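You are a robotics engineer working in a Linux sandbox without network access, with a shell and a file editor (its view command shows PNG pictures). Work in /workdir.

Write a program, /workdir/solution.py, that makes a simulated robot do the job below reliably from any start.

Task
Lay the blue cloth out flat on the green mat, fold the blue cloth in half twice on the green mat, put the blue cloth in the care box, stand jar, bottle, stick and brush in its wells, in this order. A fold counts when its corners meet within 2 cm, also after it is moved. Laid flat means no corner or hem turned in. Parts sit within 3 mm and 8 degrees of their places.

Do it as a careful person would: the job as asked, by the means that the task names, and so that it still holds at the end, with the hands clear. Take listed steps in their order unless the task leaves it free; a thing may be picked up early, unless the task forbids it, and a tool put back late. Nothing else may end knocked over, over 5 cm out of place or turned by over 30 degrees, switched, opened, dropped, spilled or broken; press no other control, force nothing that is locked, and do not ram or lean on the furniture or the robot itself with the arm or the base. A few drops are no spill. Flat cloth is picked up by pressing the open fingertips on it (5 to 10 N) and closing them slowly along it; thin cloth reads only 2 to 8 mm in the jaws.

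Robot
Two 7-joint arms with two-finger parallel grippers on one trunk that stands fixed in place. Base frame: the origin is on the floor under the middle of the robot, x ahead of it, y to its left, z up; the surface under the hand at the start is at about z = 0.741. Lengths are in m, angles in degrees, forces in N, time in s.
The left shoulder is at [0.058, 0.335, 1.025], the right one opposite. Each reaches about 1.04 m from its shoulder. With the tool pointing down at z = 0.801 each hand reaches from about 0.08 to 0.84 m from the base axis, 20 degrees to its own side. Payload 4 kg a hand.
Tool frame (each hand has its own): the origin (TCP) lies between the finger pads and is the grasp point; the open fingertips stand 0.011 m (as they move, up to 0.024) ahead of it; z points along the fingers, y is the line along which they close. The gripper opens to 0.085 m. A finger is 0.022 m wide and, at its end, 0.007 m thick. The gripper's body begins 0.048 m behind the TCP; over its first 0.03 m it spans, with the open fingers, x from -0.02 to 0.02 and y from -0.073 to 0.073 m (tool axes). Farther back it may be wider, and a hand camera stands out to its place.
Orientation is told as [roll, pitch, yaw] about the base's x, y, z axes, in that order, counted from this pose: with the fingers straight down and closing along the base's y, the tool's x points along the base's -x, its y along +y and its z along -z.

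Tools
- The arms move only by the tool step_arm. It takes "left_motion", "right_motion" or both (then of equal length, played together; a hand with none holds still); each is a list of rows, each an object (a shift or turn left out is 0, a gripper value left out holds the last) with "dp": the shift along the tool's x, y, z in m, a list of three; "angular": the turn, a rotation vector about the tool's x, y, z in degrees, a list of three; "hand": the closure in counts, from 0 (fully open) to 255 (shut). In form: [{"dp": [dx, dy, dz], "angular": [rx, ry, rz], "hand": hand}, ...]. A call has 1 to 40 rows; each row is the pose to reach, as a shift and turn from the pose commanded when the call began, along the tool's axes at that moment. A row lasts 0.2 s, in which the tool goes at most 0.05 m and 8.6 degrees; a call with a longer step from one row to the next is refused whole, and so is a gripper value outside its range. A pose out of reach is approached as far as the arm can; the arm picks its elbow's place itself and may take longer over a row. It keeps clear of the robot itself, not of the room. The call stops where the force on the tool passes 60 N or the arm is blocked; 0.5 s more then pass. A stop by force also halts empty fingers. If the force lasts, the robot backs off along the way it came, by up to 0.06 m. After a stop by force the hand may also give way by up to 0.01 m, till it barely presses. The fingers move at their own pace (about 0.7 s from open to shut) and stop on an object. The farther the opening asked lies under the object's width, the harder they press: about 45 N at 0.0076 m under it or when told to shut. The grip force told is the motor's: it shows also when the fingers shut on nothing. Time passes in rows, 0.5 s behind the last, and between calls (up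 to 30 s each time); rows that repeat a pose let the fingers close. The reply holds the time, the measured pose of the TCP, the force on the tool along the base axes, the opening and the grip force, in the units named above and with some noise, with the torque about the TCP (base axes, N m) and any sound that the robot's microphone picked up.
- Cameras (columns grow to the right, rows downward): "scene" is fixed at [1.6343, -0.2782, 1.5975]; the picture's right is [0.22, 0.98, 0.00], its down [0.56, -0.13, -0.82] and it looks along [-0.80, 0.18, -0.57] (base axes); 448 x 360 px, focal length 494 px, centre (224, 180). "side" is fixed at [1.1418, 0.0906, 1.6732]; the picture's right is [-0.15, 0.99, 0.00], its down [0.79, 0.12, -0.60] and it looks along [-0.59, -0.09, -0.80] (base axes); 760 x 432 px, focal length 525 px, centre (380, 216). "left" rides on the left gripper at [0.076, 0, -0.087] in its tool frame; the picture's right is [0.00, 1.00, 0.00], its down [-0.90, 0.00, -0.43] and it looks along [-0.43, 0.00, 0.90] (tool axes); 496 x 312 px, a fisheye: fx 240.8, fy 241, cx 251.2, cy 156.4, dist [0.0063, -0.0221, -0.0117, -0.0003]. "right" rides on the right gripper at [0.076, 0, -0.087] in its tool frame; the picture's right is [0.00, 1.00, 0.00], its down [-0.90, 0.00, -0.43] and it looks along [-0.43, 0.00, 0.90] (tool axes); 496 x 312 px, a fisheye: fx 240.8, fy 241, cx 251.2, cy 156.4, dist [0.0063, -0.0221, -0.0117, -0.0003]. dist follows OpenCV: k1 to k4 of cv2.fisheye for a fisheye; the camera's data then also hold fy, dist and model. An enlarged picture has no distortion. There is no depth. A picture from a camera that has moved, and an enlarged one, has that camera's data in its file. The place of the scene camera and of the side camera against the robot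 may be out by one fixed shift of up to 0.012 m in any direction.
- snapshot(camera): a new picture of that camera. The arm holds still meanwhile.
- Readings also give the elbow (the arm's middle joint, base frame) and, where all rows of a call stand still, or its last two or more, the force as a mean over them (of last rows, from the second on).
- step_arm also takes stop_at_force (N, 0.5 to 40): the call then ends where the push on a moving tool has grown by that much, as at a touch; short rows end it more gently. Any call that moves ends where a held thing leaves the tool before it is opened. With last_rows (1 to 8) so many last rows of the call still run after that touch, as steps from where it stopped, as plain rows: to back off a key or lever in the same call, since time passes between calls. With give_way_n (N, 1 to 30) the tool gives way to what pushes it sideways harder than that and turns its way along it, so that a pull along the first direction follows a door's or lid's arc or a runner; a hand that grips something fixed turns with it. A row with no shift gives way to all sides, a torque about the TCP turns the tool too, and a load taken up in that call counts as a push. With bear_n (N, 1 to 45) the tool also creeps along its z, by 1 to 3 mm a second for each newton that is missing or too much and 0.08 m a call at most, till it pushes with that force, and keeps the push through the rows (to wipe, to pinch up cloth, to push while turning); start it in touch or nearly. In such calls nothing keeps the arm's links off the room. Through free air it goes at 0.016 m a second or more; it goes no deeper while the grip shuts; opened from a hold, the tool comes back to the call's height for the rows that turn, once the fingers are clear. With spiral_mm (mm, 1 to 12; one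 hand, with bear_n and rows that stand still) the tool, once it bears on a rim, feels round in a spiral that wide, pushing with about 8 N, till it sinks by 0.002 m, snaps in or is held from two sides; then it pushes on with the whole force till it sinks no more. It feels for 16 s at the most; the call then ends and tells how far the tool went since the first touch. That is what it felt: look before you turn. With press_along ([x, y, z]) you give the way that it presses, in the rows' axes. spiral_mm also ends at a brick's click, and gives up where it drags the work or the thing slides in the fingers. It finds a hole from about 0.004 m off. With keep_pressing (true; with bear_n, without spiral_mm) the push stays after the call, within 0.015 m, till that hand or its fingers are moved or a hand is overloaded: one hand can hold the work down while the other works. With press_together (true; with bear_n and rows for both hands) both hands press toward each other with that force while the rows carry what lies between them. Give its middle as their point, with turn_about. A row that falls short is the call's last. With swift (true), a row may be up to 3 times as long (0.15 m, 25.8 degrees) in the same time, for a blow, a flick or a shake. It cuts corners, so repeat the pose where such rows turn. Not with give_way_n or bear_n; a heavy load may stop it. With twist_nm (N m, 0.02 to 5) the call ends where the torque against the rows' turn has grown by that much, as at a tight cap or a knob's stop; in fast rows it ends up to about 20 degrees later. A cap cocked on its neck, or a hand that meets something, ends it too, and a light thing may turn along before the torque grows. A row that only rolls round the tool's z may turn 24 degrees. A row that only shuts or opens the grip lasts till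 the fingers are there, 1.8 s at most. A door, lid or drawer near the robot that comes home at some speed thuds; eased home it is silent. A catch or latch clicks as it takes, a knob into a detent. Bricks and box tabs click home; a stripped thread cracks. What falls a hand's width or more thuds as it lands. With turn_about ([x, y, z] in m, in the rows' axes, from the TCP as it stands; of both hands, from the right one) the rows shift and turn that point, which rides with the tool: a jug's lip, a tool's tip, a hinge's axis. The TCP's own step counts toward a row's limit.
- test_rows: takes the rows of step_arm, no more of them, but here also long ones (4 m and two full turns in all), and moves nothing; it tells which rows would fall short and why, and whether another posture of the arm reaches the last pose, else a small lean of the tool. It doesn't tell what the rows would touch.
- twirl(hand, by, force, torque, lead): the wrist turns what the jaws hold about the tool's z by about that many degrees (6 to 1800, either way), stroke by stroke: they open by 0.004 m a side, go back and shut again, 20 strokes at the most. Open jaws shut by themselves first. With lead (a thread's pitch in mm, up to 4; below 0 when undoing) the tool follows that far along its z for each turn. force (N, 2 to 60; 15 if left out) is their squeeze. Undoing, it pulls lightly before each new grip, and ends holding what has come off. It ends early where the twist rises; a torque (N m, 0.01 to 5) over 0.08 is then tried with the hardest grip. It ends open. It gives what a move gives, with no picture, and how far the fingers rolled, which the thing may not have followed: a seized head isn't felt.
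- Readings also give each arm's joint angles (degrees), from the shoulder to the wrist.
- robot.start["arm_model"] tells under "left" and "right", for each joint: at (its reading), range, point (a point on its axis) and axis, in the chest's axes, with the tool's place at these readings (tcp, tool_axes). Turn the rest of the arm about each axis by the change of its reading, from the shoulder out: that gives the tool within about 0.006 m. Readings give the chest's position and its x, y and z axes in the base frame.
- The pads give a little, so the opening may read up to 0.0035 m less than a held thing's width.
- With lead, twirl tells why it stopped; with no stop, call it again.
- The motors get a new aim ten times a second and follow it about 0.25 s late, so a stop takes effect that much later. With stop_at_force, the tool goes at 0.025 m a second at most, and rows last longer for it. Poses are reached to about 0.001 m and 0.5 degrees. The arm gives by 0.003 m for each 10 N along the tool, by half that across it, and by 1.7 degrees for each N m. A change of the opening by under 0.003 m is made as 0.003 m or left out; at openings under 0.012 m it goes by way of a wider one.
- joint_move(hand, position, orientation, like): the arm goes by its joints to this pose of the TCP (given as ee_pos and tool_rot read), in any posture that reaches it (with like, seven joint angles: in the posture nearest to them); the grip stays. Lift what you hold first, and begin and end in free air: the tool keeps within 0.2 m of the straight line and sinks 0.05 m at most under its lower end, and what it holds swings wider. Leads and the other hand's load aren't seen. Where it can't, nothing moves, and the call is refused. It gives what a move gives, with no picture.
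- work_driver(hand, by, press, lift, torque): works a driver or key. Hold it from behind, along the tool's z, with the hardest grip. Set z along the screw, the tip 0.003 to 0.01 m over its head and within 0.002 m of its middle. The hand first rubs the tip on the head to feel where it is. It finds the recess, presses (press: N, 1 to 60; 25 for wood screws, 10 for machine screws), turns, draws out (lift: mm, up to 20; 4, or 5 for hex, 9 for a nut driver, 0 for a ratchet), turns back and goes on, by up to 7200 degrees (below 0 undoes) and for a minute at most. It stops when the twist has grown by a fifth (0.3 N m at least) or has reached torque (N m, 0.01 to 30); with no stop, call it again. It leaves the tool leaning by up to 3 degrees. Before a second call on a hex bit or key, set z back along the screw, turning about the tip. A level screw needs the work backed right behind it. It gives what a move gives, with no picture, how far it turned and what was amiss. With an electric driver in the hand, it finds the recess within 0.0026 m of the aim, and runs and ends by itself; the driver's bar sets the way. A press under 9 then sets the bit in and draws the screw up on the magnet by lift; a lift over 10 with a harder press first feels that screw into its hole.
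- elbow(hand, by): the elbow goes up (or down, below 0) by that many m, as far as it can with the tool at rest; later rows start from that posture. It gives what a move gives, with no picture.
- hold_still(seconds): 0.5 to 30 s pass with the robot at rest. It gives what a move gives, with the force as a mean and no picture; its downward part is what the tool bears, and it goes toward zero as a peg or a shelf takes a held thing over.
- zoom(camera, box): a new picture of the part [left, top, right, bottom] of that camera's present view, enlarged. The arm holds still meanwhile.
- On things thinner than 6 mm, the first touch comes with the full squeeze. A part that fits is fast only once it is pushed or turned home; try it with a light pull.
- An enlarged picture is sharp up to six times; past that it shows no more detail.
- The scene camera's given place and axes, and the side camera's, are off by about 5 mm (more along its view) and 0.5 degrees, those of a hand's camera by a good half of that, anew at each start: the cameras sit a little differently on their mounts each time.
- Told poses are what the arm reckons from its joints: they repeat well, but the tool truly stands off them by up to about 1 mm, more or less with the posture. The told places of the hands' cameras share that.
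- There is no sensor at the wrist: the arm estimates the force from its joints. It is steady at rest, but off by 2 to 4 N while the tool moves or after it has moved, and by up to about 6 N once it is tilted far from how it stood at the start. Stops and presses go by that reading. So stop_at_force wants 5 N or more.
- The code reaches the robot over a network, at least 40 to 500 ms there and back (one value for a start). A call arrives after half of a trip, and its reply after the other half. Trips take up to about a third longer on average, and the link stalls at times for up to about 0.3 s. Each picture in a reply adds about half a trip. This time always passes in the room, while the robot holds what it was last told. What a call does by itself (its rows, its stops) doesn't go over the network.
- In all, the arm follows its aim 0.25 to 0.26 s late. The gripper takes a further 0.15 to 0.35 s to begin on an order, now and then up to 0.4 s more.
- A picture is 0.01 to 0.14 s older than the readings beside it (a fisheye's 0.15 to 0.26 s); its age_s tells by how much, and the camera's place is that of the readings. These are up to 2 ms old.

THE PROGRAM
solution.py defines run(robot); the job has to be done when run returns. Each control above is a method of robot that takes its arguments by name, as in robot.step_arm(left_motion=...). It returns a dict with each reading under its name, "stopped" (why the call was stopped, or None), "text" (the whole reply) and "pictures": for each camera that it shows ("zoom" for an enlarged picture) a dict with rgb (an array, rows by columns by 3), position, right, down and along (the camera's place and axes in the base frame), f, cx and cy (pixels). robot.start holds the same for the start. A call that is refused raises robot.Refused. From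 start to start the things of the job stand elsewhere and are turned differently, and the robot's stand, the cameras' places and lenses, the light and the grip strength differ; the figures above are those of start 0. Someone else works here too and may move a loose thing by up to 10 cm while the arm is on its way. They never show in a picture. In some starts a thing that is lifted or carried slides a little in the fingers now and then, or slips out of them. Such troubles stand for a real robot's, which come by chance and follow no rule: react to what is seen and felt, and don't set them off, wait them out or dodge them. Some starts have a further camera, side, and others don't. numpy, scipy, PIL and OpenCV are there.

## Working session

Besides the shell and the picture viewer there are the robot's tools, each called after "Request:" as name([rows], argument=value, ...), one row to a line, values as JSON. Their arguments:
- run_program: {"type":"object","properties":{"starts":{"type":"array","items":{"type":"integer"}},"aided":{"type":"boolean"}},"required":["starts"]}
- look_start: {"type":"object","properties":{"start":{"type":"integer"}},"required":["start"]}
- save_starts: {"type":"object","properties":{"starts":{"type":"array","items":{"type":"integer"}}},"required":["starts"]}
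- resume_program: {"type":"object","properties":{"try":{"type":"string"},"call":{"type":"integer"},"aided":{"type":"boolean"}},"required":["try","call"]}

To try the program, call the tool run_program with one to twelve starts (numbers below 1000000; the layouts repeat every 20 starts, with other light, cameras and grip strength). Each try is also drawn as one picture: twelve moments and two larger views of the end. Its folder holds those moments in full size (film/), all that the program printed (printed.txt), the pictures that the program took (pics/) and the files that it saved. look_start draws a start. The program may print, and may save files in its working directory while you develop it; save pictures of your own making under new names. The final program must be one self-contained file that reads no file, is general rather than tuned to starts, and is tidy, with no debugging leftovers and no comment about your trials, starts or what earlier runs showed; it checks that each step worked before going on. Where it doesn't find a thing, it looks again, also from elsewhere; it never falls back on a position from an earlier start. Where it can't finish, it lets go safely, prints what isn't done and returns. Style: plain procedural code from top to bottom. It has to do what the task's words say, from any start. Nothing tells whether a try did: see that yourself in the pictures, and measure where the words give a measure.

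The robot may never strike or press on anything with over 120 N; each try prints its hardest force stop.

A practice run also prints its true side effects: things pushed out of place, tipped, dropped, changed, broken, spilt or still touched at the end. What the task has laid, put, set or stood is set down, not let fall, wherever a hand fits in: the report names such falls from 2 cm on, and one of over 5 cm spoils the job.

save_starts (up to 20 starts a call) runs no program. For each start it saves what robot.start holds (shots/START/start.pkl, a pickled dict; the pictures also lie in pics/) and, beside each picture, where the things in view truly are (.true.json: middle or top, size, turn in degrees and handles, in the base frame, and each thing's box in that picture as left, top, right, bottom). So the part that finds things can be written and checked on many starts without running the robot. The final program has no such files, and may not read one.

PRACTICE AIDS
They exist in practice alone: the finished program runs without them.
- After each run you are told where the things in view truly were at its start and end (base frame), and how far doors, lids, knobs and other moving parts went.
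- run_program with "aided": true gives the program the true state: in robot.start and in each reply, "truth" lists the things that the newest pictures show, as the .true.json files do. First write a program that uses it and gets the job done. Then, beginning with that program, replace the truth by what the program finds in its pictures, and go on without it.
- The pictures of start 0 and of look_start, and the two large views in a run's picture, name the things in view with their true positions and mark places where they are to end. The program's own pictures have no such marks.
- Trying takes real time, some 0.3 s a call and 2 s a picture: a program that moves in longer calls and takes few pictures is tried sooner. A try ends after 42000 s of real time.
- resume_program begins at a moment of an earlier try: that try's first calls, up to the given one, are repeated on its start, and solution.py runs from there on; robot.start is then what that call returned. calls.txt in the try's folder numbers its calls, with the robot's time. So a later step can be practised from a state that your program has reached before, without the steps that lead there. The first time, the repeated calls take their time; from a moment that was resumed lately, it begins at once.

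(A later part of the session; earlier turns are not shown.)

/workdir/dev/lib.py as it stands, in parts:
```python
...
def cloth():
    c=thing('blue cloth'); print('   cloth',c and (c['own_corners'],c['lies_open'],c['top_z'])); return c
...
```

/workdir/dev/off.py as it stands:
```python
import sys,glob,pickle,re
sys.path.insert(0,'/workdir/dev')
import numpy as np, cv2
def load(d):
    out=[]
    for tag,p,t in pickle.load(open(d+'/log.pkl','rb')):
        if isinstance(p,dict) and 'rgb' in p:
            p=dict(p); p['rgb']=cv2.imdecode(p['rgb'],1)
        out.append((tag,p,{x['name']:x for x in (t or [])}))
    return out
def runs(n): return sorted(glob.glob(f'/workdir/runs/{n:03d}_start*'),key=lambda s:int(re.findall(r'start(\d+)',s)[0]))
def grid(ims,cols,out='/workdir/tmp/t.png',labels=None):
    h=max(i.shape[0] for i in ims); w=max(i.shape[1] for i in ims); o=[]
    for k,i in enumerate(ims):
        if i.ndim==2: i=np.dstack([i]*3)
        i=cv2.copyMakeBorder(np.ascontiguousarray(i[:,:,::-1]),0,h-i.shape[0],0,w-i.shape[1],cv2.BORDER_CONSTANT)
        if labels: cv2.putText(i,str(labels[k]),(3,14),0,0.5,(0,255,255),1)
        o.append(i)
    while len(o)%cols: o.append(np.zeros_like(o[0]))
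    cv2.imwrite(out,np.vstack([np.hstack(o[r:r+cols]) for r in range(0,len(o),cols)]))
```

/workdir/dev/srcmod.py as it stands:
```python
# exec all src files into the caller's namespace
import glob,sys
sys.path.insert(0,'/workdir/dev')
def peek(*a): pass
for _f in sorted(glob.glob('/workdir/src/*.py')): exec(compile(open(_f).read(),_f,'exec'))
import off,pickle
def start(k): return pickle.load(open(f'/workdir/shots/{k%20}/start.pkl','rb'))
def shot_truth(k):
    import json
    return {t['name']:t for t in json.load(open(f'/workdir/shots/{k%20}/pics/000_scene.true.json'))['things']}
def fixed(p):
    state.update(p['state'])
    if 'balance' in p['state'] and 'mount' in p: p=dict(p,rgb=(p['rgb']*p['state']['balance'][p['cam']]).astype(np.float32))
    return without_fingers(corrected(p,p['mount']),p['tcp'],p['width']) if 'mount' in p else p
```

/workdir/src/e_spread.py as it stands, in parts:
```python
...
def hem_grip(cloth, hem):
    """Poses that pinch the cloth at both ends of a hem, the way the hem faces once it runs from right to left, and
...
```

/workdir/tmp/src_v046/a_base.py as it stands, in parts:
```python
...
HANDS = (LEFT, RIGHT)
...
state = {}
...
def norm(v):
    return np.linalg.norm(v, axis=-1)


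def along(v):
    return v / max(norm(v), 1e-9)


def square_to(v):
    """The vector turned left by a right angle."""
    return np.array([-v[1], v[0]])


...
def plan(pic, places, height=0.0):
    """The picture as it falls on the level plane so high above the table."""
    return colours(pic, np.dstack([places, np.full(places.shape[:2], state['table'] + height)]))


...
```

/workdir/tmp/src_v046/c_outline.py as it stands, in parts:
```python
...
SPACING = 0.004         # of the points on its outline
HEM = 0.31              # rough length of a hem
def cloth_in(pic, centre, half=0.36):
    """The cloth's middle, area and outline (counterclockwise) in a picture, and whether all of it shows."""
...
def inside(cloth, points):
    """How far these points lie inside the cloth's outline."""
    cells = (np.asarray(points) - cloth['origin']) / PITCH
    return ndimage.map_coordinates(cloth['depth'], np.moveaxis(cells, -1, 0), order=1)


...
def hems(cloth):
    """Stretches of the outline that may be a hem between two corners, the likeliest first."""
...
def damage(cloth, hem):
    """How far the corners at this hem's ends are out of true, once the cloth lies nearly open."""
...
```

Request:
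run_program(starts=[101,103,104,105,106,107,108,109,110,113,117,119], aided=true)

```text
start 101: the program ran to its end; ended at 554 s after 274 calls; force stops 0; side effects: none; picture: runs/047_start101/film.png
truly, at the start (base frame, m): blue cloth middle [0.753, 0.34, 0.758], its own corners [[0.637, 0.357, 0.741], [0.737, 0.341, 0.741], [0.877, 0.406, 0.741], [0.726, 0.272, 0.741]], 26% lying open; green mat top [0.61, 0.05, 0.741], turned -90.0 degrees; care box top [0.615, -0.295, 0.746], turned -90.0 degrees; polish jar middle [0.519, 0.359, 0.763], turned 53.0 degrees; dip bottle middle [0.66, 0.492, 0.777], turned -113.0 degrees; rouge stick middle [0.456, 0.497, 0.769], turned 116.0 degrees; dusting brush middle [0.512, 0.42, 0.777], turned 12.0 degrees; walnut care box middle [0.58, -0.295, 0.755], turned -90.0 degrees
truly, at the end (base frame, m): blue cloth middle [0.611, 0.03, 0.745], its own corners [[0.522, 0.194, 0.742], [0.755, 0.18, 0.742], [0.737, -0.13, 0.742], [0.508, -0.115, 0.745]], 75% lying open; green mat top [0.61, 0.05, 0.741], turned -90.0 degrees; care box top [0.615, -0.295, 0.746], turned -90.0 degrees; polish jar middle [0.519, 0.359, 0.763], turned 53.0 degrees; dip bottle middle [0.66, 0.492, 0.777], turned -113.0 degrees; rouge stick middle [0.456, 0.497, 0.769], turned 116.0 degrees; dusting brush middle [0.512, 0.42, 0.777], turned 12.0 degrees; walnut care box middle [0.58, -0.295, 0.755], turned -90.0 degrees
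CRASH 554.3   try: job()
         ~~~^^
  File "solution.py", line 1965, in job
    cloth=spread_cloth(doubled=attempt>0); peek('say','FLAT',cloth_truth())
  File "solution.py", line 1026, in spread_cloth
    raise Trouble('the cloth could not be laid flat')
<run_path>.Trouble: the cloth could not be laid flat

start 103: the program ran to its end; ended at 483 s after 261 calls; force stops 0; side effects: none; picture: runs/047_start103/film.png
truly, at the start (base frame, m): blue cloth middle [0.662, 0.196, 0.76], its own corners [[0.535, 0.237, 0.743], [0.641, 0.211, 0.741], [0.783, 0.225, 0.741], [0.626, 0.105, 0.742]], 28% lying open; green mat top [0.56, -0.05, 0.741], turned -90.0 degrees; care box top [0.565, -0.395, 0.746], turned -90.0 degrees; polish jar middle [0.419, 0.383, 0.763], turned 174.0 degrees; dip bottle middle [0.533, 0.378, 0.777], turned 17.0 degrees; rouge stick middle [0.445, 0.229, 0.769], turned 25.0 degrees; dusting brush middle [0.377, 0.237, 0.777], turned -53.0 degrees; walnut care box middle [0.53, -0.395, 0.755], turned -90.0 degrees
truly, at the end (base frame, m): blue cloth middle [0.571, -0.03, 0.755], its own corners [[0.687, 0.119, 0.742], [0.644, -0.09, 0.752], [0.459, -0.076, 0.742], [0.483, 0.019, 0.749]], 30% lying open; green mat top [0.56, -0.05, 0.741], turned -90.0 degrees; care box top [0.565, -0.395, 0.746], turned -90.0 degrees; polish jar middle [0.419, 0.383, 0.763], turned 174.0 degrees; dip bottle middle [0.533, 0.378, 0.777], turned 17.0 degrees; rouge stick middle [0.445, 0.229, 0.769], turned 25.0 degrees; dusting brush middle [0.377, 0.237, 0.777], turned -53.0 degrees; walnut care box middle [0.53, -0.395, 0.755], turned -90.0 degrees
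  ! 129.3 spread_fingers/lift stopped in row 3 (right hand): the held thing left the tool; the comma 
CRASH 482.8   try: job()
         ~~~^^
  File "solution.py", line 1965, in job
    cloth=spread_cloth(doubled=attempt>0); peek('say','FLAT',cloth_truth())
  File "solution.py", line 1026, in spread_cloth
    raise Trouble('the cloth could not be laid flat')
<run_path>.Trouble: the cloth could not be laid flat

start 104: the program ran to its end; ended at 550 s after 273 calls; force stops 0; side effects: none; picture: runs/047_start104/film.png
truly, at the start (base frame, m): blue cloth middle [0.75, 0.194, 0.758], its own corners [[0.632, 0.23, 0.741], [0.715, 0.162, 0.741], [0.896, 0.226, 0.741], [0.72, 0.146, 0.741]], 27% lying open; green mat top [0.61, -0.1, 0.741], turned -90.0 degrees; care box top [0.615, -0.445, 0.746], turned -90.0 degrees; polish jar middle [0.516, 0.341, 0.763], turned 37.0 degrees; dip bottle middle [0.445, 0.187, 0.777], turned -8.0 degrees; rouge stick middle [0.426, 0.27, 0.769], turned -152.0 degrees; dusting brush middle [0.559, 0.205, 0.777], turned 16.0 degrees
truly, at the end (base frame, m): blue cloth middle [0.604, -0.055, 0.745], its own corners [[0.711, -0.052, 0.748], [0.702, -0.054, 0.747], [0.702, -0.058, 0.742], [0.71, -0.055, 0.747]], 27% lying open; green mat top [0.61, -0.1, 0.741], turned -90.0 degrees; care box top [0.615, -0.445, 0.746], turned -90.0 degrees; polish jar middle [0.516, 0.341, 0.763], turned 37.0 degrees; dip bottle middle [0.445, 0.187, 0.777], turned -8.0 degrees; rouge stick middle [0.426, 0.27, 0.769], turned -152.0 degrees; dusting brush middle [0.559, 0.205, 0.777], turned 16.0 degrees; walnut care box middle [0.58, -0.445, 0.755], turned -90.0 degrees
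  ! 125.7 spread_fingers/lift stopped in row 3 (right hand): the held thing left the tool; the comma 
  ! 204.8 spread_fingers/lift stopped in row 3 (right hand): the held thing left the tool; the comma 
  ! 440.0 spread_fingers/lift stopped in row 3 (right hand): the held thing left the tool; the comma

start 105: the program ran to its end; ended at 474 s after 255 calls; force stops 0; side effects: none; picture: runs/047_start105/film.png
truly, at the start (base frame, m): blue cloth middle [0.675, 0.167, 0.761], its own corners [[0.562, 0.206, 0.741], [0.654, 0.179, 0.74], [0.805, 0.167, 0.741], [0.639, 0.085, 0.742]], 28% lying open; green mat top [0.51, -0.1, 0.741], turned -90.0 degrees; care box top [0.515, -0.445, 0.746], turned -90.0 degrees; polish jar middle [0.404, 0.166, 0.763], turned -88.0 degrees; dip bottle middle [0.346, 0.23, 0.777], turned 8.0 degrees; rouge stick middle [0.535, 0.307, 0.769], turned 68.0 degrees; dusting brush middle [0.335, 0.286, 0.777], turned -109.0 degrees; walnut care box middle [0.48, -0.445, 0.755], turned -90.0 degrees
truly, at the end (base frame, m): blue cloth middle [0.483, -0.077, 0.744], its own corners [[0.351, 0.081, 0.742], [0.58, 0.074, 0.742], [0.577, -0.234, 0.742], [0.354, -0.228, 0.742]], 73% lying open; green mat top [0.51, -0.1, 0.741], turned -90.0 degrees; care box top [0.515, -0.445, 0.746], turned -90.0 degrees; polish jar middle [0.404, 0.166, 0.763], turned -88.0 degrees; dip bottle middle [0.346, 0.23, 0.777], turned 8.0 degrees; rouge stick middle [0.535, 0.307, 0.769], turned 68.0 degrees; dusting brush middle [0.335, 0.286, 0.777], turned -109.0 degrees; walnut care box middle [0.48, -0.445, 0.755], turned -90.0 degrees
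  ! 112.7 spread_fingers/lift stopped in row 3 (right hand): the held thing left the tool; the comma 
  ! 127.0 spread_fingers/lift stopped in row 3 (right hand): the held thing left the tool; the comma 
CRASH 474.1   try: job()
         ~~~^^
  File "solution.py", line 1965, in job
    cloth=spread_cloth(doubled=attempt>0); peek('say','FLAT',cloth_truth())
  File "solution.py", line 1026, in spread_cloth
    raise Trouble('the cloth could not be laid flat')
<run_path>.Trouble: the cloth could not be laid flat

start 106: the program ran to its end; ended at 492 s after 242 calls; force stops 0; side effects: none; picture: runs/047_start106/film.png
truly, at the start (base frame, m): blue cloth middle [0.674, 0.183, 0.755], its own corners [[0.549, 0.17, 0.743], [0.65, 0.179, 0.741], [0.818, 0.254, 0.741], [0.642, 0.12, 0.741]], 27% lying open; green mat top [0.56, -0.1, 0.741], turned -90.0 degrees; care box top [0.565, -0.445, 0.746], turned -90.0 degrees; polish jar middle [0.378, 0.197, 0.763], turned -167.0 degrees; dip bottle middle [0.388, 0.259, 0.777], turned -66.0 degrees; rouge stick middle [0.548, 0.151, 0.769], turned 75.0 degrees; dusting brush middle [0.593, 0.342, 0.777], turned 109.0 degrees; walnut care box middle [0.53, -0.445, 0.755], turned -90.0 degrees
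truly, at the end (base frame, m): blue cloth middle [0.55, -0.103, 0.749], its own corners [[0.691, 0.036, 0.742], [0.452, 0.045, 0.743], [0.472, -0.164, 0.773], [0.631, -0.24, 0.742]], 63% lying open; green mat top [0.56, -0.1, 0.741], turned -90.0 degrees; care box top [0.565, -0.445, 0.746], turned -90.0 degrees; polish jar middle [0.378, 0.197, 0.763], turned -167.0 degrees; dip bottle middle [0.388, 0.259, 0.777], turned -66.0 degrees; rouge stick middle [0.548, 0.151, 0.769], turned 75.0 degrees; dusting brush middle [0.593, 0.342, 0.777], turned 109.0 degrees; walnut care box middle [0.53, -0.445, 0.755], turned -90.0 degrees
  ! 191.3 spread_fingers/lift stopped in row 3 (left hand): the held thing left the tool; the comman 
CRASH 492.1   try: job()
         ~~~^^
  File "solution.py", line 1965, in job
    cloth=spread_cloth(doubled=attempt>0); peek('say','FLAT',cloth_truth())
  File "solution.py", line 1026, in spread_cloth
    raise Trouble('the cloth could not be laid flat')
<run_path>.Trouble: the cloth could not be laid flat

start 107: the program ran to its end; ended at 558 s after 246 calls; force stops 0; side effects: none; picture: runs/047_start107/film.png
truly, at the start (base frame, m): blue cloth middle [0.707, 0.236, 0.76], its own corners [[0.594, 0.257, 0.741], [0.676, 0.227, 0.74], [0.841, 0.278, 0.741], [0.679, 0.177, 0.741]], 24% lying open; green mat top [0.61, -0.05, 0.741], turned -90.0 degrees; care box top [0.615, -0.395, 0.746], turned -90.0 degrees; polish jar middle [0.455, 0.283, 0.763], turned -108.0 degrees; dip bottle middle [0.606, 0.359, 0.777], turned -47.0 degrees; rouge stick middle [0.669, 0.375, 0.769], turned -21.0 degrees; dusting brush middle [0.575, 0.298, 0.777], turned 87.0 degrees; walnut care box middle [0.58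, -0.395, 0.755], turned -90.0 degrees
truly, at the end (base frame, m): blue cloth middle [0.575, -0.028, 0.746], its own corners [[0.452, 0.125, 0.757], [0.666, 0.123, 0.742], [0.669, -0.186, 0.742], [0.443, -0.187, 0.747]], 73% lying open; green mat top [0.61, -0.05, 0.741], turned -90.0 degrees; care box top [0.615, -0.395, 0.746], turned -90.0 degrees; polish jar middle [0.455, 0.283, 0.763], turned -108.0 degrees; dip bottle middle [0.606, 0.359, 0.777], turned -47.0 degrees; rouge stick middle [0.669, 0.375, 0.769], turned -21.0 degrees; dusting brush middle [0.575, 0.298, 0.777], turned 87.0 degrees; walnut care box middle [0.58, -0.395, 0.755], turned -90.0 degrees
  ! 181.6 knead/bear stopped in row 4 (left hand): the held thing left the tool; the comman 
  ! 383.6 pinch/lift stopped in row 2 (right hand): the held thing left the tool; the comma 
  ! 502.0 spread_fingers/lift stopped in row 4 (left hand): the held thing left the tool; the comman 
  ! 519.3 spread_fingers/lift stopped in row 4 (left hand): the held thing left the tool; the comman 
CRASH 557.3   try: job()
         ~~~^^
  File "solution.py", line 1965, in job
    cloth=spread_cloth(doubled=attempt>0); peek('say','FLAT',cloth_truth())
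  File "solution.py", line 1026, in spread_cloth
    raise Trouble('the cloth could not be laid flat')
<run_path>.Trouble: the cloth could not be laid flat

start 108: the program ran to its end; ended at 485 s after 260 calls; force stops 0; side effects: none; picture: runs/047_start108/film.png
truly, at the start (base frame, m): blue cloth middle [0.659, 0.123, 0.759], its own corners [[0.548, 0.148, 0.741], [0.644, 0.109, 0.741], [0.791, 0.177, 0.741], [0.623, 0.043, 0.742]], 29% lying open; green mat top [0.51, -0.15, 0.741], turned -90.0 degrees; care box top [0.515, -0.495, 0.746], turned -90.0 degrees; polish jar middle [0.332, 0.242, 0.763], turned 135.0 degrees; dip bottle middle [0.407, 0.249, 0.777], turned -65.0 degrees; rouge stick middle [0.376, 0.109, 0.769], turned 44.0 degrees; dusting brush middle [0.351, 0.154, 0.777], turned -10.0 degrees; walnut care box middle [0.48, -0.495, 0.755], turned -90.0 degrees
truly, at the end (base frame, m): blue cloth middle [0.485, -0.128, 0.745], its own corners [[0.351, 0.026, 0.742], [0.578, 0.012, 0.742], [0.58, -0.282, 0.746], [0.358, -0.273, 0.754]], 74% lying open; green mat top [0.51, -0.15, 0.741], turned -90.0 degrees; care box top [0.515, -0.495, 0.746], turned -90.0 degrees; polish jar middle [0.332, 0.242, 0.763], turned 135.0 degrees; dip bottle middle [0.407, 0.249, 0.777], turned -65.0 degrees; rouge stick middle [0.376, 0.109, 0.769], turned 44.0 degrees; dusting brush middle [0.351, 0.154, 0.777], turned -10.0 degrees; walnut care box middle [0.48, -0.495, 0.755], turned -90.0 degrees
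  ! 137.1 spread_fingers/lift stopped in row 4 (left hand): the held thing left the tool; the comman 
  ! 346.2 spread_fingers/lift stopped in row 4 (left hand): the held thing left the tool; the comman 
  ! 360.7 spread_fingers/lift stopped in row 4 (left hand): the held thing left the tool; the comman 
  ! 375.1 spread_fingers/lift stopped in row 3 (left hand): the held thing left the tool; the comman 
  ! 452.6 spread_fingers/lift stopped in row 4 (left hand): the held thing left the tool; the comman 
CRASH 484.5   try: job()
         ~~~^^
  File "solution.py", line 1965, in job
    cloth=spread_cloth(doubled=attempt>0); peek('say','FLAT',cloth_truth())
  File "solution.py", line 1026, in spread_cloth
    raise Trouble('the cloth could not be laid flat')
<run_path>.Trouble: the cloth could not be laid flat

start 109: the program ran to its end; ended at 519 s after 250 calls; force stops 0; side effects: none; picture: runs/047_start109/film.png
truly, at the start (base frame, m): blue cloth middle [0.734, 0.141, 0.758], its own corners [[0.625, 0.186, 0.741], [0.713, 0.167, 0.74], [0.871, 0.124, 0.741], [0.707, 0.061, 0.743]], 24% lying open; green mat top [0.61, -0.15, 0.741], turned -90.0 degrees; care box top [0.615, -0.495, 0.746], turned -90.0 degrees; polish jar middle [0.52, 0.123, 0.763], turned -129.0 degrees; dip bottle middle [0.481, 0.259, 0.777], turned 50.0 degrees; rouge stick middle [0.434, 0.146, 0.769], turned 85.0 degrees; dusting brush middle [0.629, 0.244, 0.777], turned 178.0 degrees
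truly, at the end (base frame, m): blue cloth middle [0.581, -0.124, 0.745], its own corners [[0.46, 0.038, 0.742], [0.666, 0.014, 0.745], [0.673, -0.288, 0.742], [0.444, -0.27, 0.753]], 72% lying open; green mat top [0.61, -0.15, 0.741], turned -90.0 degrees; care box top [0.615, -0.495, 0.746], turned -90.0 degrees; polish jar middle [0.52, 0.123, 0.763], turned -129.0 degrees; dip bottle middle [0.481, 0.259, 0.777], turned 50.0 degrees; rouge stick middle [0.434, 0.146, 0.769], turned 85.0 degrees; dusting brush middle [0.629, 0.244, 0.777], turned 178.0 degrees; walnut care box middle [0.58, -0.495, 0.755], turned -90.0 degrees
CRASH 519.1   try: job()
         ~~~^^
  File "solution.py", line 1965, in job
    cloth=spread_cloth(doubled=attempt>0); peek('say','FLAT',cloth_truth())
  File "solution.py", line 1026, in spread_cloth
    raise Trouble('the cloth could not be laid flat')
<run_path>.Trouble: the cloth could not be laid flat

start 110: the program ran to its end; ended at 494 s after 230 calls; force stops 0; side effects: none; picture: runs/047_start110/film.png
truly, at the start (base frame, m): blue cloth middle [0.833, 0.165, 0.76], its own corners [[0.727, 0.224, 0.741], [0.81, 0.17, 0.741], [0.972, 0.124, 0.741], [0.776, 0.123, 0.741]], 28% lying open; green mat top [0.71, -0.1, 0.741], turned -90.0 degrees; care box top [0.715, -0.445, 0.746], turned -90.0 degrees; polish jar middle [0.667, 0.325, 0.763], turned 136.0 degrees; dip bottle middle [0.539, 0.364, 0.777], turned -157.0 degrees; rouge stick middle [0.6, 0.279, 0.769], turned -126.0 degrees; dusting brush middle [0.598, 0.155, 0.777], turned 33.0 degrees
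truly, at the end (base frame, m): blue cloth middle [0.52, -0.239, 0.754], its own corners [[0.56, -0.217, 0.743], [0.578, -0.2, 0.742], [0.622, -0.311, 0.745], [0.46, -0.234, 0.737]], 23% lying open; green mat top [0.71, -0.1, 0.741], turned -90.0 degrees; care box top [0.715, -0.445, 0.746], turned -90.0 degrees; polish jar middle [0.667, 0.325, 0.763], turned 136.0 degrees; dip bottle middle [0.539, 0.364, 0.777], turned -157.0 degrees; rouge stick middle [0.6, 0.279, 0.769], turned -126.0 degrees; dusting brush middle [0.598, 0.155, 0.777], turned 33.0 degrees; walnut care box middle [0.68, -0.445, 0.755], turned -90.0 degrees
CRASH 494.3   try: job()
         ~~~^^
  File "solution.py", line 1965, in job
    cloth=spread_cloth(doubled=attempt>0); peek('say','FLAT',cloth_truth())
  File "solution.py", line 1026, in spread_cloth
    raise Trouble('the cloth could not be laid flat')
<run_path>.Trouble: the cloth could not be laid flat

start 113: the program ran to its end; ended at 523 s after 283 calls; force stops 0; side effects: none; picture: runs/047_start113/film.png
truly, at the start (base frame, m): blue cloth middle [0.749, 0.252, 0.758], its own corners [[0.657, 0.335, 0.748], [0.724, 0.258, 0.74], [0.906, 0.21, 0.741], [0.673, 0.228, 0.744]], 30% lying open; green mat top [0.61, 0.0, 0.741], turned -90.0 degrees; care box top [0.615, -0.345, 0.746], turned -90.0 degrees; polish jar middle [0.689, 0.389, 0.763], turned -101.0 degrees; dip bottle middle [0.574, 0.257, 0.777], turned 81.0 degrees; rouge stick middle [0.492, 0.294, 0.769], turned -165.0 degrees; dusting brush middle [0.451, 0.439, 0.777], turned 69.0 degrees; walnut care box middle [0.58, -0.345, 0.755], turned -90.0 degrees
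truly, at the end (base frame, m): blue cloth middle [0.605, 0.008, 0.745], its own corners [[0.712, 0.01, 0.743], [0.708, 0.008, 0.752], [0.707, 0.002, 0.742], [0.709, 0.009, 0.742]], 26% lying open; green mat top [0.61, 0.0, 0.741], turned -90.0 degrees; care box top [0.615, -0.345, 0.746], turned -90.0 degrees; polish jar middle [0.689, 0.389, 0.763], turned -101.0 degrees; dip bottle middle [0.574, 0.257, 0.777], turned 81.0 degrees; rouge stick middle [0.492, 0.294, 0.769], turned -165.0 degrees; dusting brush middle [0.451, 0.439, 0.777], turned 69.0 degrees; walnut care box middle [0.58, -0.345, 0.755], turned -90.0 degrees
  ! 438.8 spread_fingers/lift stopped in row 4 (right hand): the held thing left the tool; the comma

start 117: the program ran to its end; ended at 505 s after 266 calls; force stops 0; side effects: none; picture: runs/047_start117/film.png
truly, at the start (base frame, m): blue cloth middle [0.613, 0.265, 0.759], its own corners [[0.501, 0.291, 0.741], [0.598, 0.26, 0.741], [0.76, 0.239, 0.741], [0.581, 0.205, 0.742]], 25% lying open; green mat top [0.51, 0.0, 0.741], turned -90.0 degrees; care box top [0.515, -0.345, 0.746], turned -90.0 degrees; polish jar middle [0.437, 0.299, 0.763], turned 124.0 degrees; dip bottle middle [0.368, 0.442, 0.777], turned 24.0 degrees; rouge stick middle [0.33, 0.316, 0.769], turned -4.0 degrees; dusting brush middle [0.459, 0.394, 0.777], turned 49.0 degrees; walnut care box middle [0.48, -0.345, 0.755], turned -90.0 degrees
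truly, at the end (base frame, m): blue cloth middle [0.517, -0.002, 0.745], its own corners [[0.418, 0.154, 0.742], [0.648, 0.154, 0.743], [0.653, -0.16, 0.742], [0.424, -0.141, 0.753]], 72% lying open; green mat top [0.51, 0.0, 0.741], turned -90.0 degrees; care box top [0.515, -0.345, 0.746], turned -90.0 degrees; polish jar middle [0.437, 0.299, 0.763], turned 124.0 degrees; dip bottle middle [0.368, 0.442, 0.777], turned 24.0 degrees; rouge stick middle [0.33, 0.316, 0.769], turned -4.0 degrees; dusting brush middle [0.459, 0.394, 0.777], turned 49.0 degrees; walnut care box middle [0.48, -0.345, 0.755], turned -90.0 degrees
  ! 273.5 spread_fingers/lift stopped in row 4 (left hand): the held thing left the tool; the comman 
  ! 361.5 spread_fingers/lift stopped in row 3 (left hand): the held thing left the tool; the comman 
  ! 467.8 spread_fingers/lift stopped in row 3 (left hand): the held thing left the tool; the comman 
CRASH 504.7   try: job()
         ~~~^^
  File "solution.py", line 1965, in job
    cloth=spread_cloth(doubled=attempt>0); peek('say','FLAT',cloth_truth())
  File "solution.py", line 1026, in spread_cloth
    raise Trouble('the cloth could not be laid flat')
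<run_path>.Trouble: the cloth could not be laid flat

start 119: the program ran to its end; ended at 503 s after 251 calls; force stops 0; side effects: none; picture: runs/047_start119/film.png
truly, at the start (base frame, m): blue cloth middle [0.799, 0.238, 0.756], its own corners [[0.698, 0.295, 0.741], [0.78, 0.246, 0.741], [0.955, 0.207, 0.741], [0.766, 0.155, 0.743]], 25% lying open; green mat top [0.66, 0.0, 0.741], turned -90.0 degrees; care box top [0.665, -0.345, 0.746], turned -90.0 degrees; polish jar middle [0.554, 0.43, 0.763], turned -158.0 degrees; dip bottle middle [0.68, 0.409, 0.777], turned 107.0 degrees; rouge stick middle [0.649, 0.263, 0.769], turned 64.0 degrees; dusting brush middle [0.485, 0.46, 0.777], turned -1.0 degrees; walnut care box middle [0.63, -0.345, 0.755], turned -90.0 degrees
truly, at the end (base frame, m): blue cloth middle [0.623, 0.0, 0.747], its own corners [[0.492, 0.159, 0.742], [0.726, 0.125, 0.742], [0.722, -0.151, 0.742], [0.495, -0.154, 0.744]], 72% lying open; green mat top [0.66, 0.0, 0.741], turned -90.0 degrees; care box top [0.665, -0.345, 0.746], turned -90.0 degrees; polish jar middle [0.554, 0.43, 0.763], turned -158.0 degrees; dip bottle middle [0.68, 0.409, 0.777], turned 107.0 degrees; rouge stick middle [0.649, 0.263, 0.769], turned 64.0 degrees; dusting brush middle [0.485, 0.46, 0.777], turned -1.0 degrees; walnut care box middle [0.63, -0.345, 0.755], turned -90.0 degrees
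  ! 129.3 spread_fingers/lift stopped in row 3 (right hand): the held thing left the tool; the comma 
  ! 324.6 spread_fingers/lift stopped in row 4 (right hand): the held thing left the tool; the comma 
CRASH 503.1   try: job()
         ~~~^^
  File "solution.py", line 1965, in job
    cloth=spread_cloth(doubled=attempt>0); peek('say','FLAT',cloth_truth())
  File "solution.py", line 1026, in spread_cloth
    raise Trouble('the cloth could not be laid flat')
<run_path>.Trouble: the cloth could not be laid flat
```

```bash
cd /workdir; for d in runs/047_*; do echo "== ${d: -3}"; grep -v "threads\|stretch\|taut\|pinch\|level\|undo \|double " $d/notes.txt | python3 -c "
import sys,re
o=[]
for l in sys.stdin:
    p=l.split(); k=p[1]
    if k=='cloth': m=re.search(r'\((\S+),',l); o.append(m.group(1)[1:] if m else '?')
    elif k=='hem': o.append('H'+('f' if float(p[-4])>0 else 'n')+('' if p[-2]=='True' else '~'))
    elif k=='FOLDS': m=re.search(r'\[(.*?)\]',l); v=sorted(eval(m.group(0))); o.append('err%d'%(v[1] if float(p[2])>0.2 else v[-1]))
    elif k=='bared': o.append('b%.0f/s%.0f'%(float(p[2])*1e3,float(p[3])*1e3))
    elif k=='under': o.append('w%.1f'%(float(p[-1])*1e3))
    elif k=='top': o.append('top')
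    elif k in('DOUBLE','QUARTER'): o.append(k[0]+':'+p[2][0])
    else: o.append(k)
print(' '.join(o))"; done
```

```text
== 101
refined .26 haul .27 haul .8 Hf .77 .84 .95 .97 FLAT .5 err8 D:T b11/s4 w2.0 .27 err13 top Q:T UNDONE .5 Hf .65 Hn .75 .78 .86 .89 Hf .71 .78 .85 .94 .94 Hn
== 103
refined .28 haul .79 Hf .74 .82 .92 .96 FLAT .51 err11 D:T b12/s8 w3.6 .26 err16 top Q:T UNDONE .21 haul .19 haul .22 haul .21 haul .27 haul .25 haul .3 haul .28 haul .31 haul .32 haul .24 haul
== 104
refined .27 haul .78 Hf .76 .85 .96 Hn .75 .83 .88 .97 .0 FLAT .5 err11 D:T b12/s4 w2.3 .27 err27 top top Q:T UNDONE .5 Hf .72 .8 .9 .97 .97 FLAT .49 err9 D:T b14/s0 w4.3 .27 err12 top Q:T
== 105
refined .28 haul .79 Hf .71 .77 .84 .94 .99 FLAT .5 err8 D:T b12/s4 w4.1 .26 err12 top Q:T UNDONE .61 Hf .68 .77 .84 Hn .71 .77 .83 .88 .94 .96 .97 Hf
== 106
refined .27 haul .79 Hf .75 .84 .94 Hn .73 .8 .88 .96 FLAT .5 err9 D:T b12/s4 w4.0 .27 err13 top Q:T UNDONE .31 haul .29 haul .39 Hn~ .52 Hf .47 Hn
== 107
unwind refined .24 haul .67 tug .72 Hn .55 Hf .49 Hf .46 Hf .47 Hn .56 Hf .72 .81 .92 .91 Hn .89 Hn .67 .73 .78 .86 .94 .97 Hf
== 108
refined .29 haul .8 Hf .72 .79 .88 .97 FLAT .53 err12 D:T b14/s8 w4.3 .27 err14 top Q:T UNDONE .52 Hf .72 .78 .84 .93 .96 .97 .97 Hn .74 .81 .83 .86 Hf
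== 109
refined .24 haul .78 Hf .73 .84 .94 .97 FLAT .5 err10 D:T b14/s5 w4.3 .26 err15 top Q:T UNDONE .51 Hf .68 .78 .87 .91 .92 Hn .76 .84 .94 .95 .95 Hf
== 110
refined .28 haul .78 Hf .73 .81 .92 Hn .75 .82 .94 .0 FLAT .52 err8 D:T b13/s6 w4.1 .26 err11 top Q:T UNDONE .47 Hf .32 haul .22 haul .39 Hf~ .38 haul
== 113
refined .3 haul .79 Hf .74 .82 .92 .97 Hn .73 .79 .85 .95 .97 .98 FLAT .49 err7 D:T b13/s5 w4.0 .27 err10 top Q:T UNDONE .45 Hf .74 .82 .92 .94 .95 FLAT .51 err8 D:T b13/s6 w3.2 .26 err12 top Q:T
== 117
refined .25 haul .72 Hf .75 .88 .98 FLAT .52 err10 D:T b12/s9 w4.5 .26 err11 top Q:T UNDONE .53 Hf .7 .79 .88 .9 Hn .7 .8 .88 .93 .94 Hf .74 .81 .9 .98 Hn
== 119
refined .25 haul .81 Hf .75 .84 .95 .97 FLAT .52 err6 D:T b13/s2 w3.6 .26 err14 top Q:T UNDONE .51 Hf .69 .79 .86 .92 Hn .7 .76 .82 .92 .89 Hf
```

```bash
cd /workdir; for s in 101 105 108 109 117 119; do echo == $s; sed -n '/UNDONE/,$p' runs/047_start$s/notes.txt | grep " cloth \| hem " | grep -B1 " hem " | grep " cloth " | tail -n +2 | cut -c1-150; done; python3 tmp/w12.py 250 5 47:107:0,1,2,3,4,5,6,7,8,9,10,11,12,13,14
```

```text
== 101
333.9 cloth (0.65, [156, 329, 256, 278, 330, 238]) sides [234, 295, 241, 260] gaps [7, 16, 4, 8] slack 90
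420.7 cloth (0.89, [228, 370, 291, 309, 425, 304]) sides [270, 304, 316, 322] gaps [7, 14, 11, 10] slack 58
521.4 cloth (0.94, [253, 422, 303, 286, 386, 304]) sides [318, 302, 314, 316] gaps [9, 27, 6, 7] slack 45
== 105
319.2 cloth (0.84, [283, 412, 302, 263, 402, 304]) sides [282, 270, 294, 320] gaps [8, 4, 12, 10] slack 54
440.8 cloth (0.97, [308, 440, 299, 309, 420, 300]) sides [307, 313, 320, 312] gaps [5, 2, 14, 5] slack 11
== 108
379.4 cloth (0.97, [285, 440, 305, 271, 383, 307]) sides [310, 307, 321, 317] gaps [2, 22, 5, 12] slack 28
457.1 cloth (0.86, [296, 421, 276, 299, 363, 244]) sides [322, 295, 248, 326] gaps [21, 13, 2, 5] slack 66
== 109
380.4 cloth (0.92, [286, 432, 314, 265, 396, 310]) sides [296, 321, 306, 292] gaps [11, 5, 7, 2] slack 30
485.0 cloth (0.95, [292, 437, 304, 303, 417, 308]) sides [309, 308, 312, 315] gaps [13, 6, 3, 7] slack 21
== 117
303.6 cloth (0.9, [303, 417, 303, 269, 384, 261]) sides [281, 318, 303, 307] gaps [30, 4, 14, 6] slack 48
392.9 cloth (0.94, [306, 438, 285, 310, 411, 299]) sides [306, 309, 298, 315] gaps [8, 4, 3, 5] slack 19
471.9 cloth (0.98, [301, 441, 305, 311, 415, 293]) sides [315, 319, 314, 310] gaps [10, 5, 13, 5] slack 16
== 119
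362.2 cloth (0.92, [313, 411, 313, 286, 428, 275]) sides [302, 320, 298, 295] gaps [10, 5, 7, 1] slack 25
466.2 cloth (0.89, [275, 414, 302, 306, 421, 298]) sides [310, 283, 312, 302] gaps [7, 8, 4, 9] slack 37
```

View /workdir/tmp/t.png

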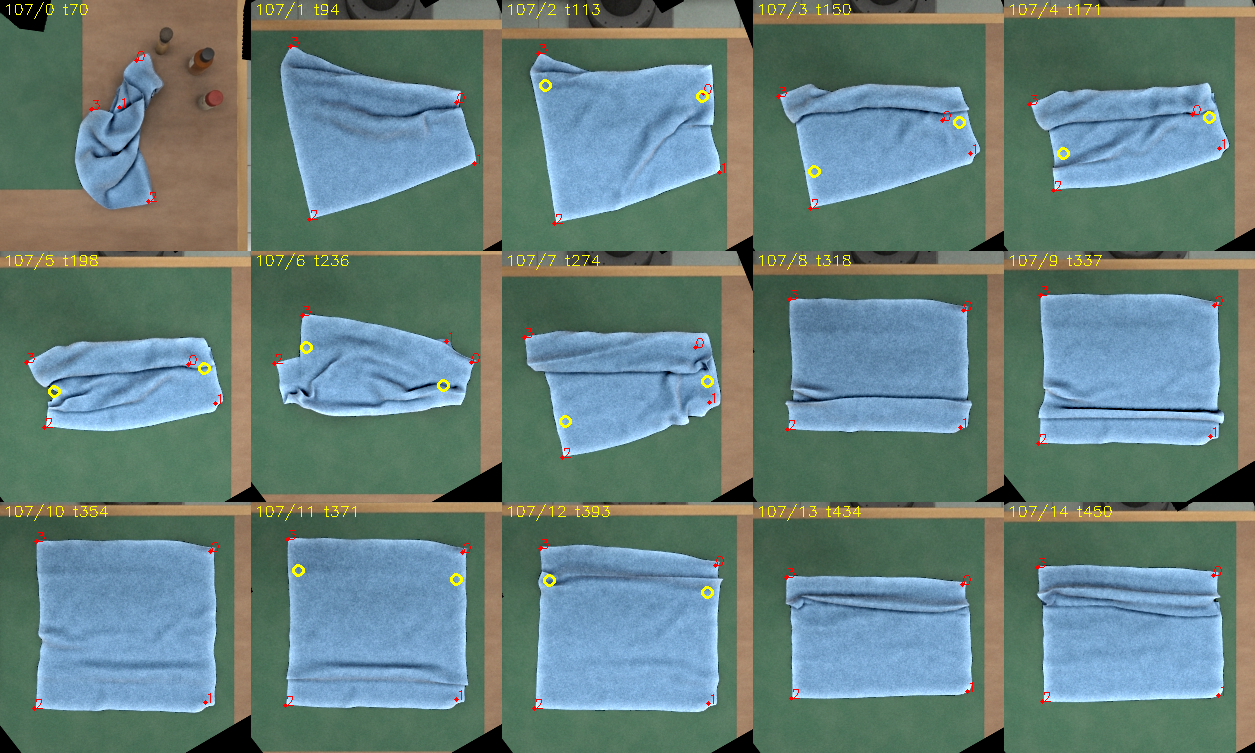

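```bash
cd /workdir; cat > tmp/w25.py <<'E'
import sys,re; sys.path.insert(0,'/workdir/dev')
from srcmod import *
for a in sys.argv[1:]:
    n,s,idx=a.split(':'); d=f'/workdir/runs/{int(n):03d}_start{s}'
    L=[x for x in off.load(d) if 'look_at_cloth' in x[0] and x[1].get('model')!='fisheye' and x[1]['cam'] in HANDS]
    for i in map(int,idx.split(',')):
        tag,p,T=L[i]; p=fixed(p); c=cloth_in(p,np.array(T['blue cloth']['centre'][:2])); print(a,i,np.round(T['blue cloth']['own_corners'],2)[:,:2].tolist(),round(c['area']/HEM**2,2))
        for sc,h in hems(c)[:5]:
            g=hem_grip(c,h); print('  ',round(sc,2),np.round(h[[0,-1]],2).tolist(),round(len(h)*SPACING,3),round(damage(c,h),3),g and (g[1][0].round(),g[2]))
E
python3 tmp/w25.py 47:107:1,2,3; grep " pinch\| hem \|taut" runs/047_start107/notes.txt | head -12 | cut -c1-120; cat > tmp/w26.py <<'E'
# index of the look before each second-round pass
import sys,re; sys.path.insert(0,'/workdir/dev')
import off
out=[]
for s in sys.argv[2:]:
    d=f'/workdir/runs/{int(sys.argv[1]):03d}_start{s}'; L=[x[1]['time'] for x in off.load(d) if 'look_at_cloth' in x[0] and x[1].get('model')!='fisheye' and x[1]['cam'] in('left','right')]
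    N=open(d+'/notes.txt').read().split('UNDONE')[1].splitlines()[1:]
    ts=[float(l.split()[0]) for l in N if ' hem ' in l or ' haul' in l][:3]
    out.append(f"{sys.argv[1]}:{s}:"+','.join(str(max(i for i,t in enumerate(L) if t<=x+0.1)) for x in ts))
print(' '.join(out))
E
python3 tmp/w12.py 215 6 $(python3 tmp/w26.py 47 101 105 108 109 117 119 103 106)
```

```text
47:107:1,2,3 1 [[0.53, 0.12], [0.63, 0.15], [0.73, -0.14], [0.43, -0.18]] 0.7
   1.75 [[0.51, 0.12], [0.43, -0.18]] 0.316 0 (np.float64(-1.0), True)
   1.71 [[0.73, -0.14], [0.63, 0.15]] 0.308 0 (np.float64(1.0), True)
   1.69 [[0.43, -0.18], [0.73, -0.14]] 0.32 0 None
   1.23 [[0.51, 0.12], [0.43, -0.18]] 0.324 0 (np.float64(-1.0), True)
   -0.32 [[0.73, -0.14], [0.54, 0.13]] 0.396 0 (np.float64(1.0), True)
47:107:1,2,3 2 [[0.5, 0.12], [0.63, 0.15], [0.72, -0.14], [0.42, -0.17]] 0.76
   1.68 [[0.72, -0.14], [0.63, 0.15]] 0.308 0 (np.float64(1.0), True)
   1.57 [[0.42, -0.17], [0.72, -0.14]] 0.312 0 None
   1.52 [[0.44, 0.13], [0.42, -0.17]] 0.312 0 (np.float64(-1.0), True)
   1.14 [[0.45, -0.18], [0.72, -0.14]] 0.276 0 None
   0.42 [[0.72, -0.14], [0.57, 0.14]] 0.364 0 (np.float64(1.0), True)
47:107:1,2,3 3 [[0.57, 0.09], [0.63, 0.14], [0.72, -0.15], [0.52, -0.2]] 0.58
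   1.5 [[0.72, -0.14], [0.62, 0.15]] 0.324 0 (np.float64(1.0), True)
   1.3 [[0.72, -0.14], [0.64, 0.13]] 0.292 0 (np.float64(1.0), True)
   1.15 [[0.51, 0.12], [0.52, -0.2]] 0.328 0 (np.float64(-1.0), True)
   0.69 [[0.62, 0.15], [0.51, -0.09]] 0.332 0 (np.float64(-1.0), False)
   0.62 [[0.51, 0.12], [0.5, -0.15]] 0.276 0 (np.float64(-1.0), True)
113.2 hem [0.4998, 0.1186] [0.4813, -0.1582] -1.0 neat True 0
126.0 pinch ('l', 0.0019, 34.0) ('r', 0.0019, 33.8)
130.4 taut 0.0049 0.2723 [-3.0, 2.6, -1.9] 0.0019 0.0019
150.2 hem [0.5717, 0.1163] [0.6572, -0.1379] 1.0 neat True 0
163.0 pinch ('l', 0.0, 27.0) ('r', 0.0019, 33.3)
171.1 hem [0.573, 0.1184] [0.6374, -0.1401] 1.0 neat True 1
189.3 pinch ('l', 0.0006, 33.8) ('r', 0.0019, 6.8)
197.7 hem [0.5755, 0.1152] [0.6166, -0.1495] 1.0 neat True 2
211.0 pinch ('l', 0.0019, 33.6) ('r', 0.0016, 33.6)
215.6 taut 0.0149 0.2819 [-2.2, 0.1, -1.6] 0.0019 0.0016
235.9 hem [0.6262, 0.0969] [0.5606, -0.1442] -1.0 neat True 0
248.5 pinch ('l', 0.0019, 33.7) ('r', 0.0019, 33.7)
```

View /workdir/tmp/t.png

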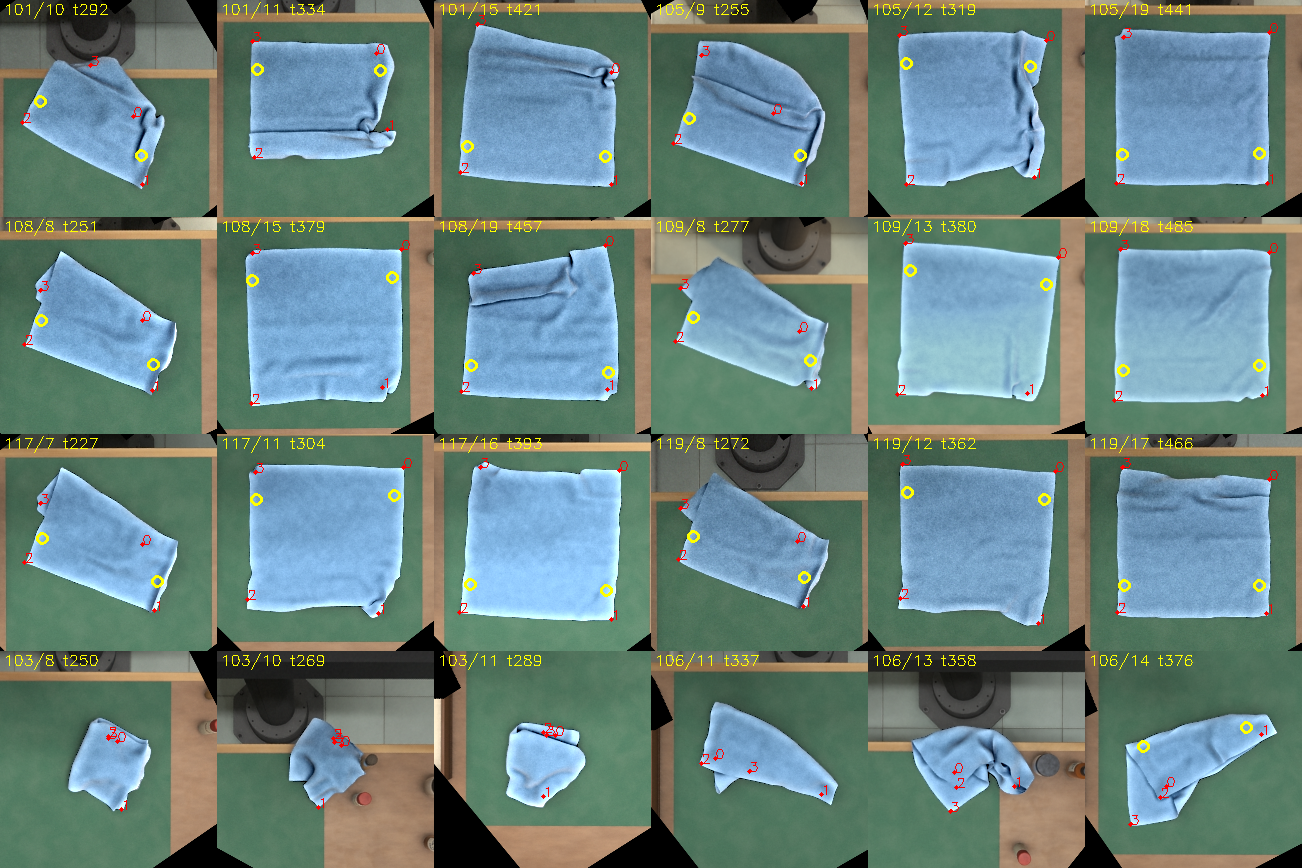

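```bash
cd /workdir; cat > tmp/w27.py <<'E'
# candidate hems at the first pass after a haul: score, truth, roughness behind the hem
import sys,re,glob,pickle; sys.path.insert(0,'/workdir/dev')
from srcmod import *
out=[]
for n in sys.argv[1:]:
  for d in sorted(glob.glob(f'/workdir/runs/{int(n):03d}_start*')):
    N=open(d+'/notes.txt').read().splitlines(); t=next((float(l.split()[0]) for l in N if ' hem ' in l or ' tug ' in l),None)
    if t is None: continue
    L=[x for x in off.load(d) if 'look_at_cloth' in x[0] and x[1].get('model')!='fisheye' and x[1]['cam'] in HANDS and x[1]['time']<=t+0.1]
    tag,p,T=L[-1]
    if 'blue cloth' not in T: continue
    p=fixed(p); c=cloth_in(p,np.array(T['blue cloth']['centre'][:2])); out.append((d[-12:],c,np.array(T['blue cloth']['own_corners']),pickle.loads(pickle.dumps(state))))
pickle.dump(out,open('/workdir/tmp/first.pkl','wb')); print(len(out))
E
python3 tmp/w27.py 043 044 045 046 047; cat > tmp/w28.py <<'E'
import sys,pickle; sys.path.insert(0,'/workdir/dev')
from srcmod import *
def rough(cloth,hem):
    inward=square_to(along(hem[-1]-hem[0])); strip=hem[5:-5,None]+np.arange(0.012,0.075,0.002)[:,None]*inward
    sh=ndimage.gaussian_filter(np.log(plan(cloth['pic'],strip).sum(-1)+10),1); g=np.hypot(*np.gradient(sh))*(inside(cloth,strip)>0.008)
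    return np.percentile(g,95)
for name,c,C,st in pickle.load(open('/workdir/tmp/first.pkl','rb')):
    state.update(st); rows=[]
    for sc,h in sorted(hems(c)[:8],key=lambda hem: 8*damage(c,hem[1])-hem[0]):
        g=hem_grip(c,h)
        if g and not any(r[0]==g[1][0].round() for r in rows):
            dd=norm(h[[0,-1],None]-C[:,:2]); rows.append((g[1][0].round(),f"{'far ' if g[1][0]>0 else 'near'} {sc-8*damage(c,h):5.2f} r{rough(c,h)*1000:3.0f} {dd.argmin(1)} {np.round(dd.min(1)*1000).astype(int)}{'' if g[2] else '~'}"))
    if len(rows)<2 or rows[0][0]<0 or float(rows[0][1].split()[1])-float(rows[1][1].split()[1])<0.4: print(name,round(c['area']/HEM**2,2),' | '.join(r[1] for r in rows))
E
python3 tmp/w28.py
```

```text
60
/043_start49 0.83 far   1.61 r  8 [2 1] [1 2] | near  1.22 r 31 [0 3] [29  1]
/043_start59 0.69 far   1.67 r  6 [2 1] [2 3] | near  1.62 r 51 [0 3] [15  1]
/044_start47 0.75 far   1.78 r  8 [2 1] [1 1] | near  1.66 r 40 [0 3] [13  2]
/044_start49 0.86 far   1.54 r  8 [2 1] [3 2] | near  1.27 r 27 [0 3] [22  2]
/044_start58 0.91 far   1.55 r  7 [2 1] [1 4] | near  1.22 r 14 [0 3] [70  2]
/044_start59 0.69 far   1.70 r  7 [2 1] [2 2] | near  1.56 r 54 [0 3] [17  1]
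/045_start67 0.76 far   1.69 r  9 [2 1] [4 3] | near  1.64 r 30 [0 3] [16  2]
/046_start81 0.71 far   1.70 r  7 [2 1] [1 3] | near  1.41 r 57 [0 3] [2 8]
/046_start95 0.82 far   1.53 r  6 [2 1] [6 5] | near  1.14 r 30 [0 3] [33  2]
047_start107 0.7 near  1.75 r 55 [0 3] [21  1] | far   1.71 r  8 [2 1] [6 4]
```

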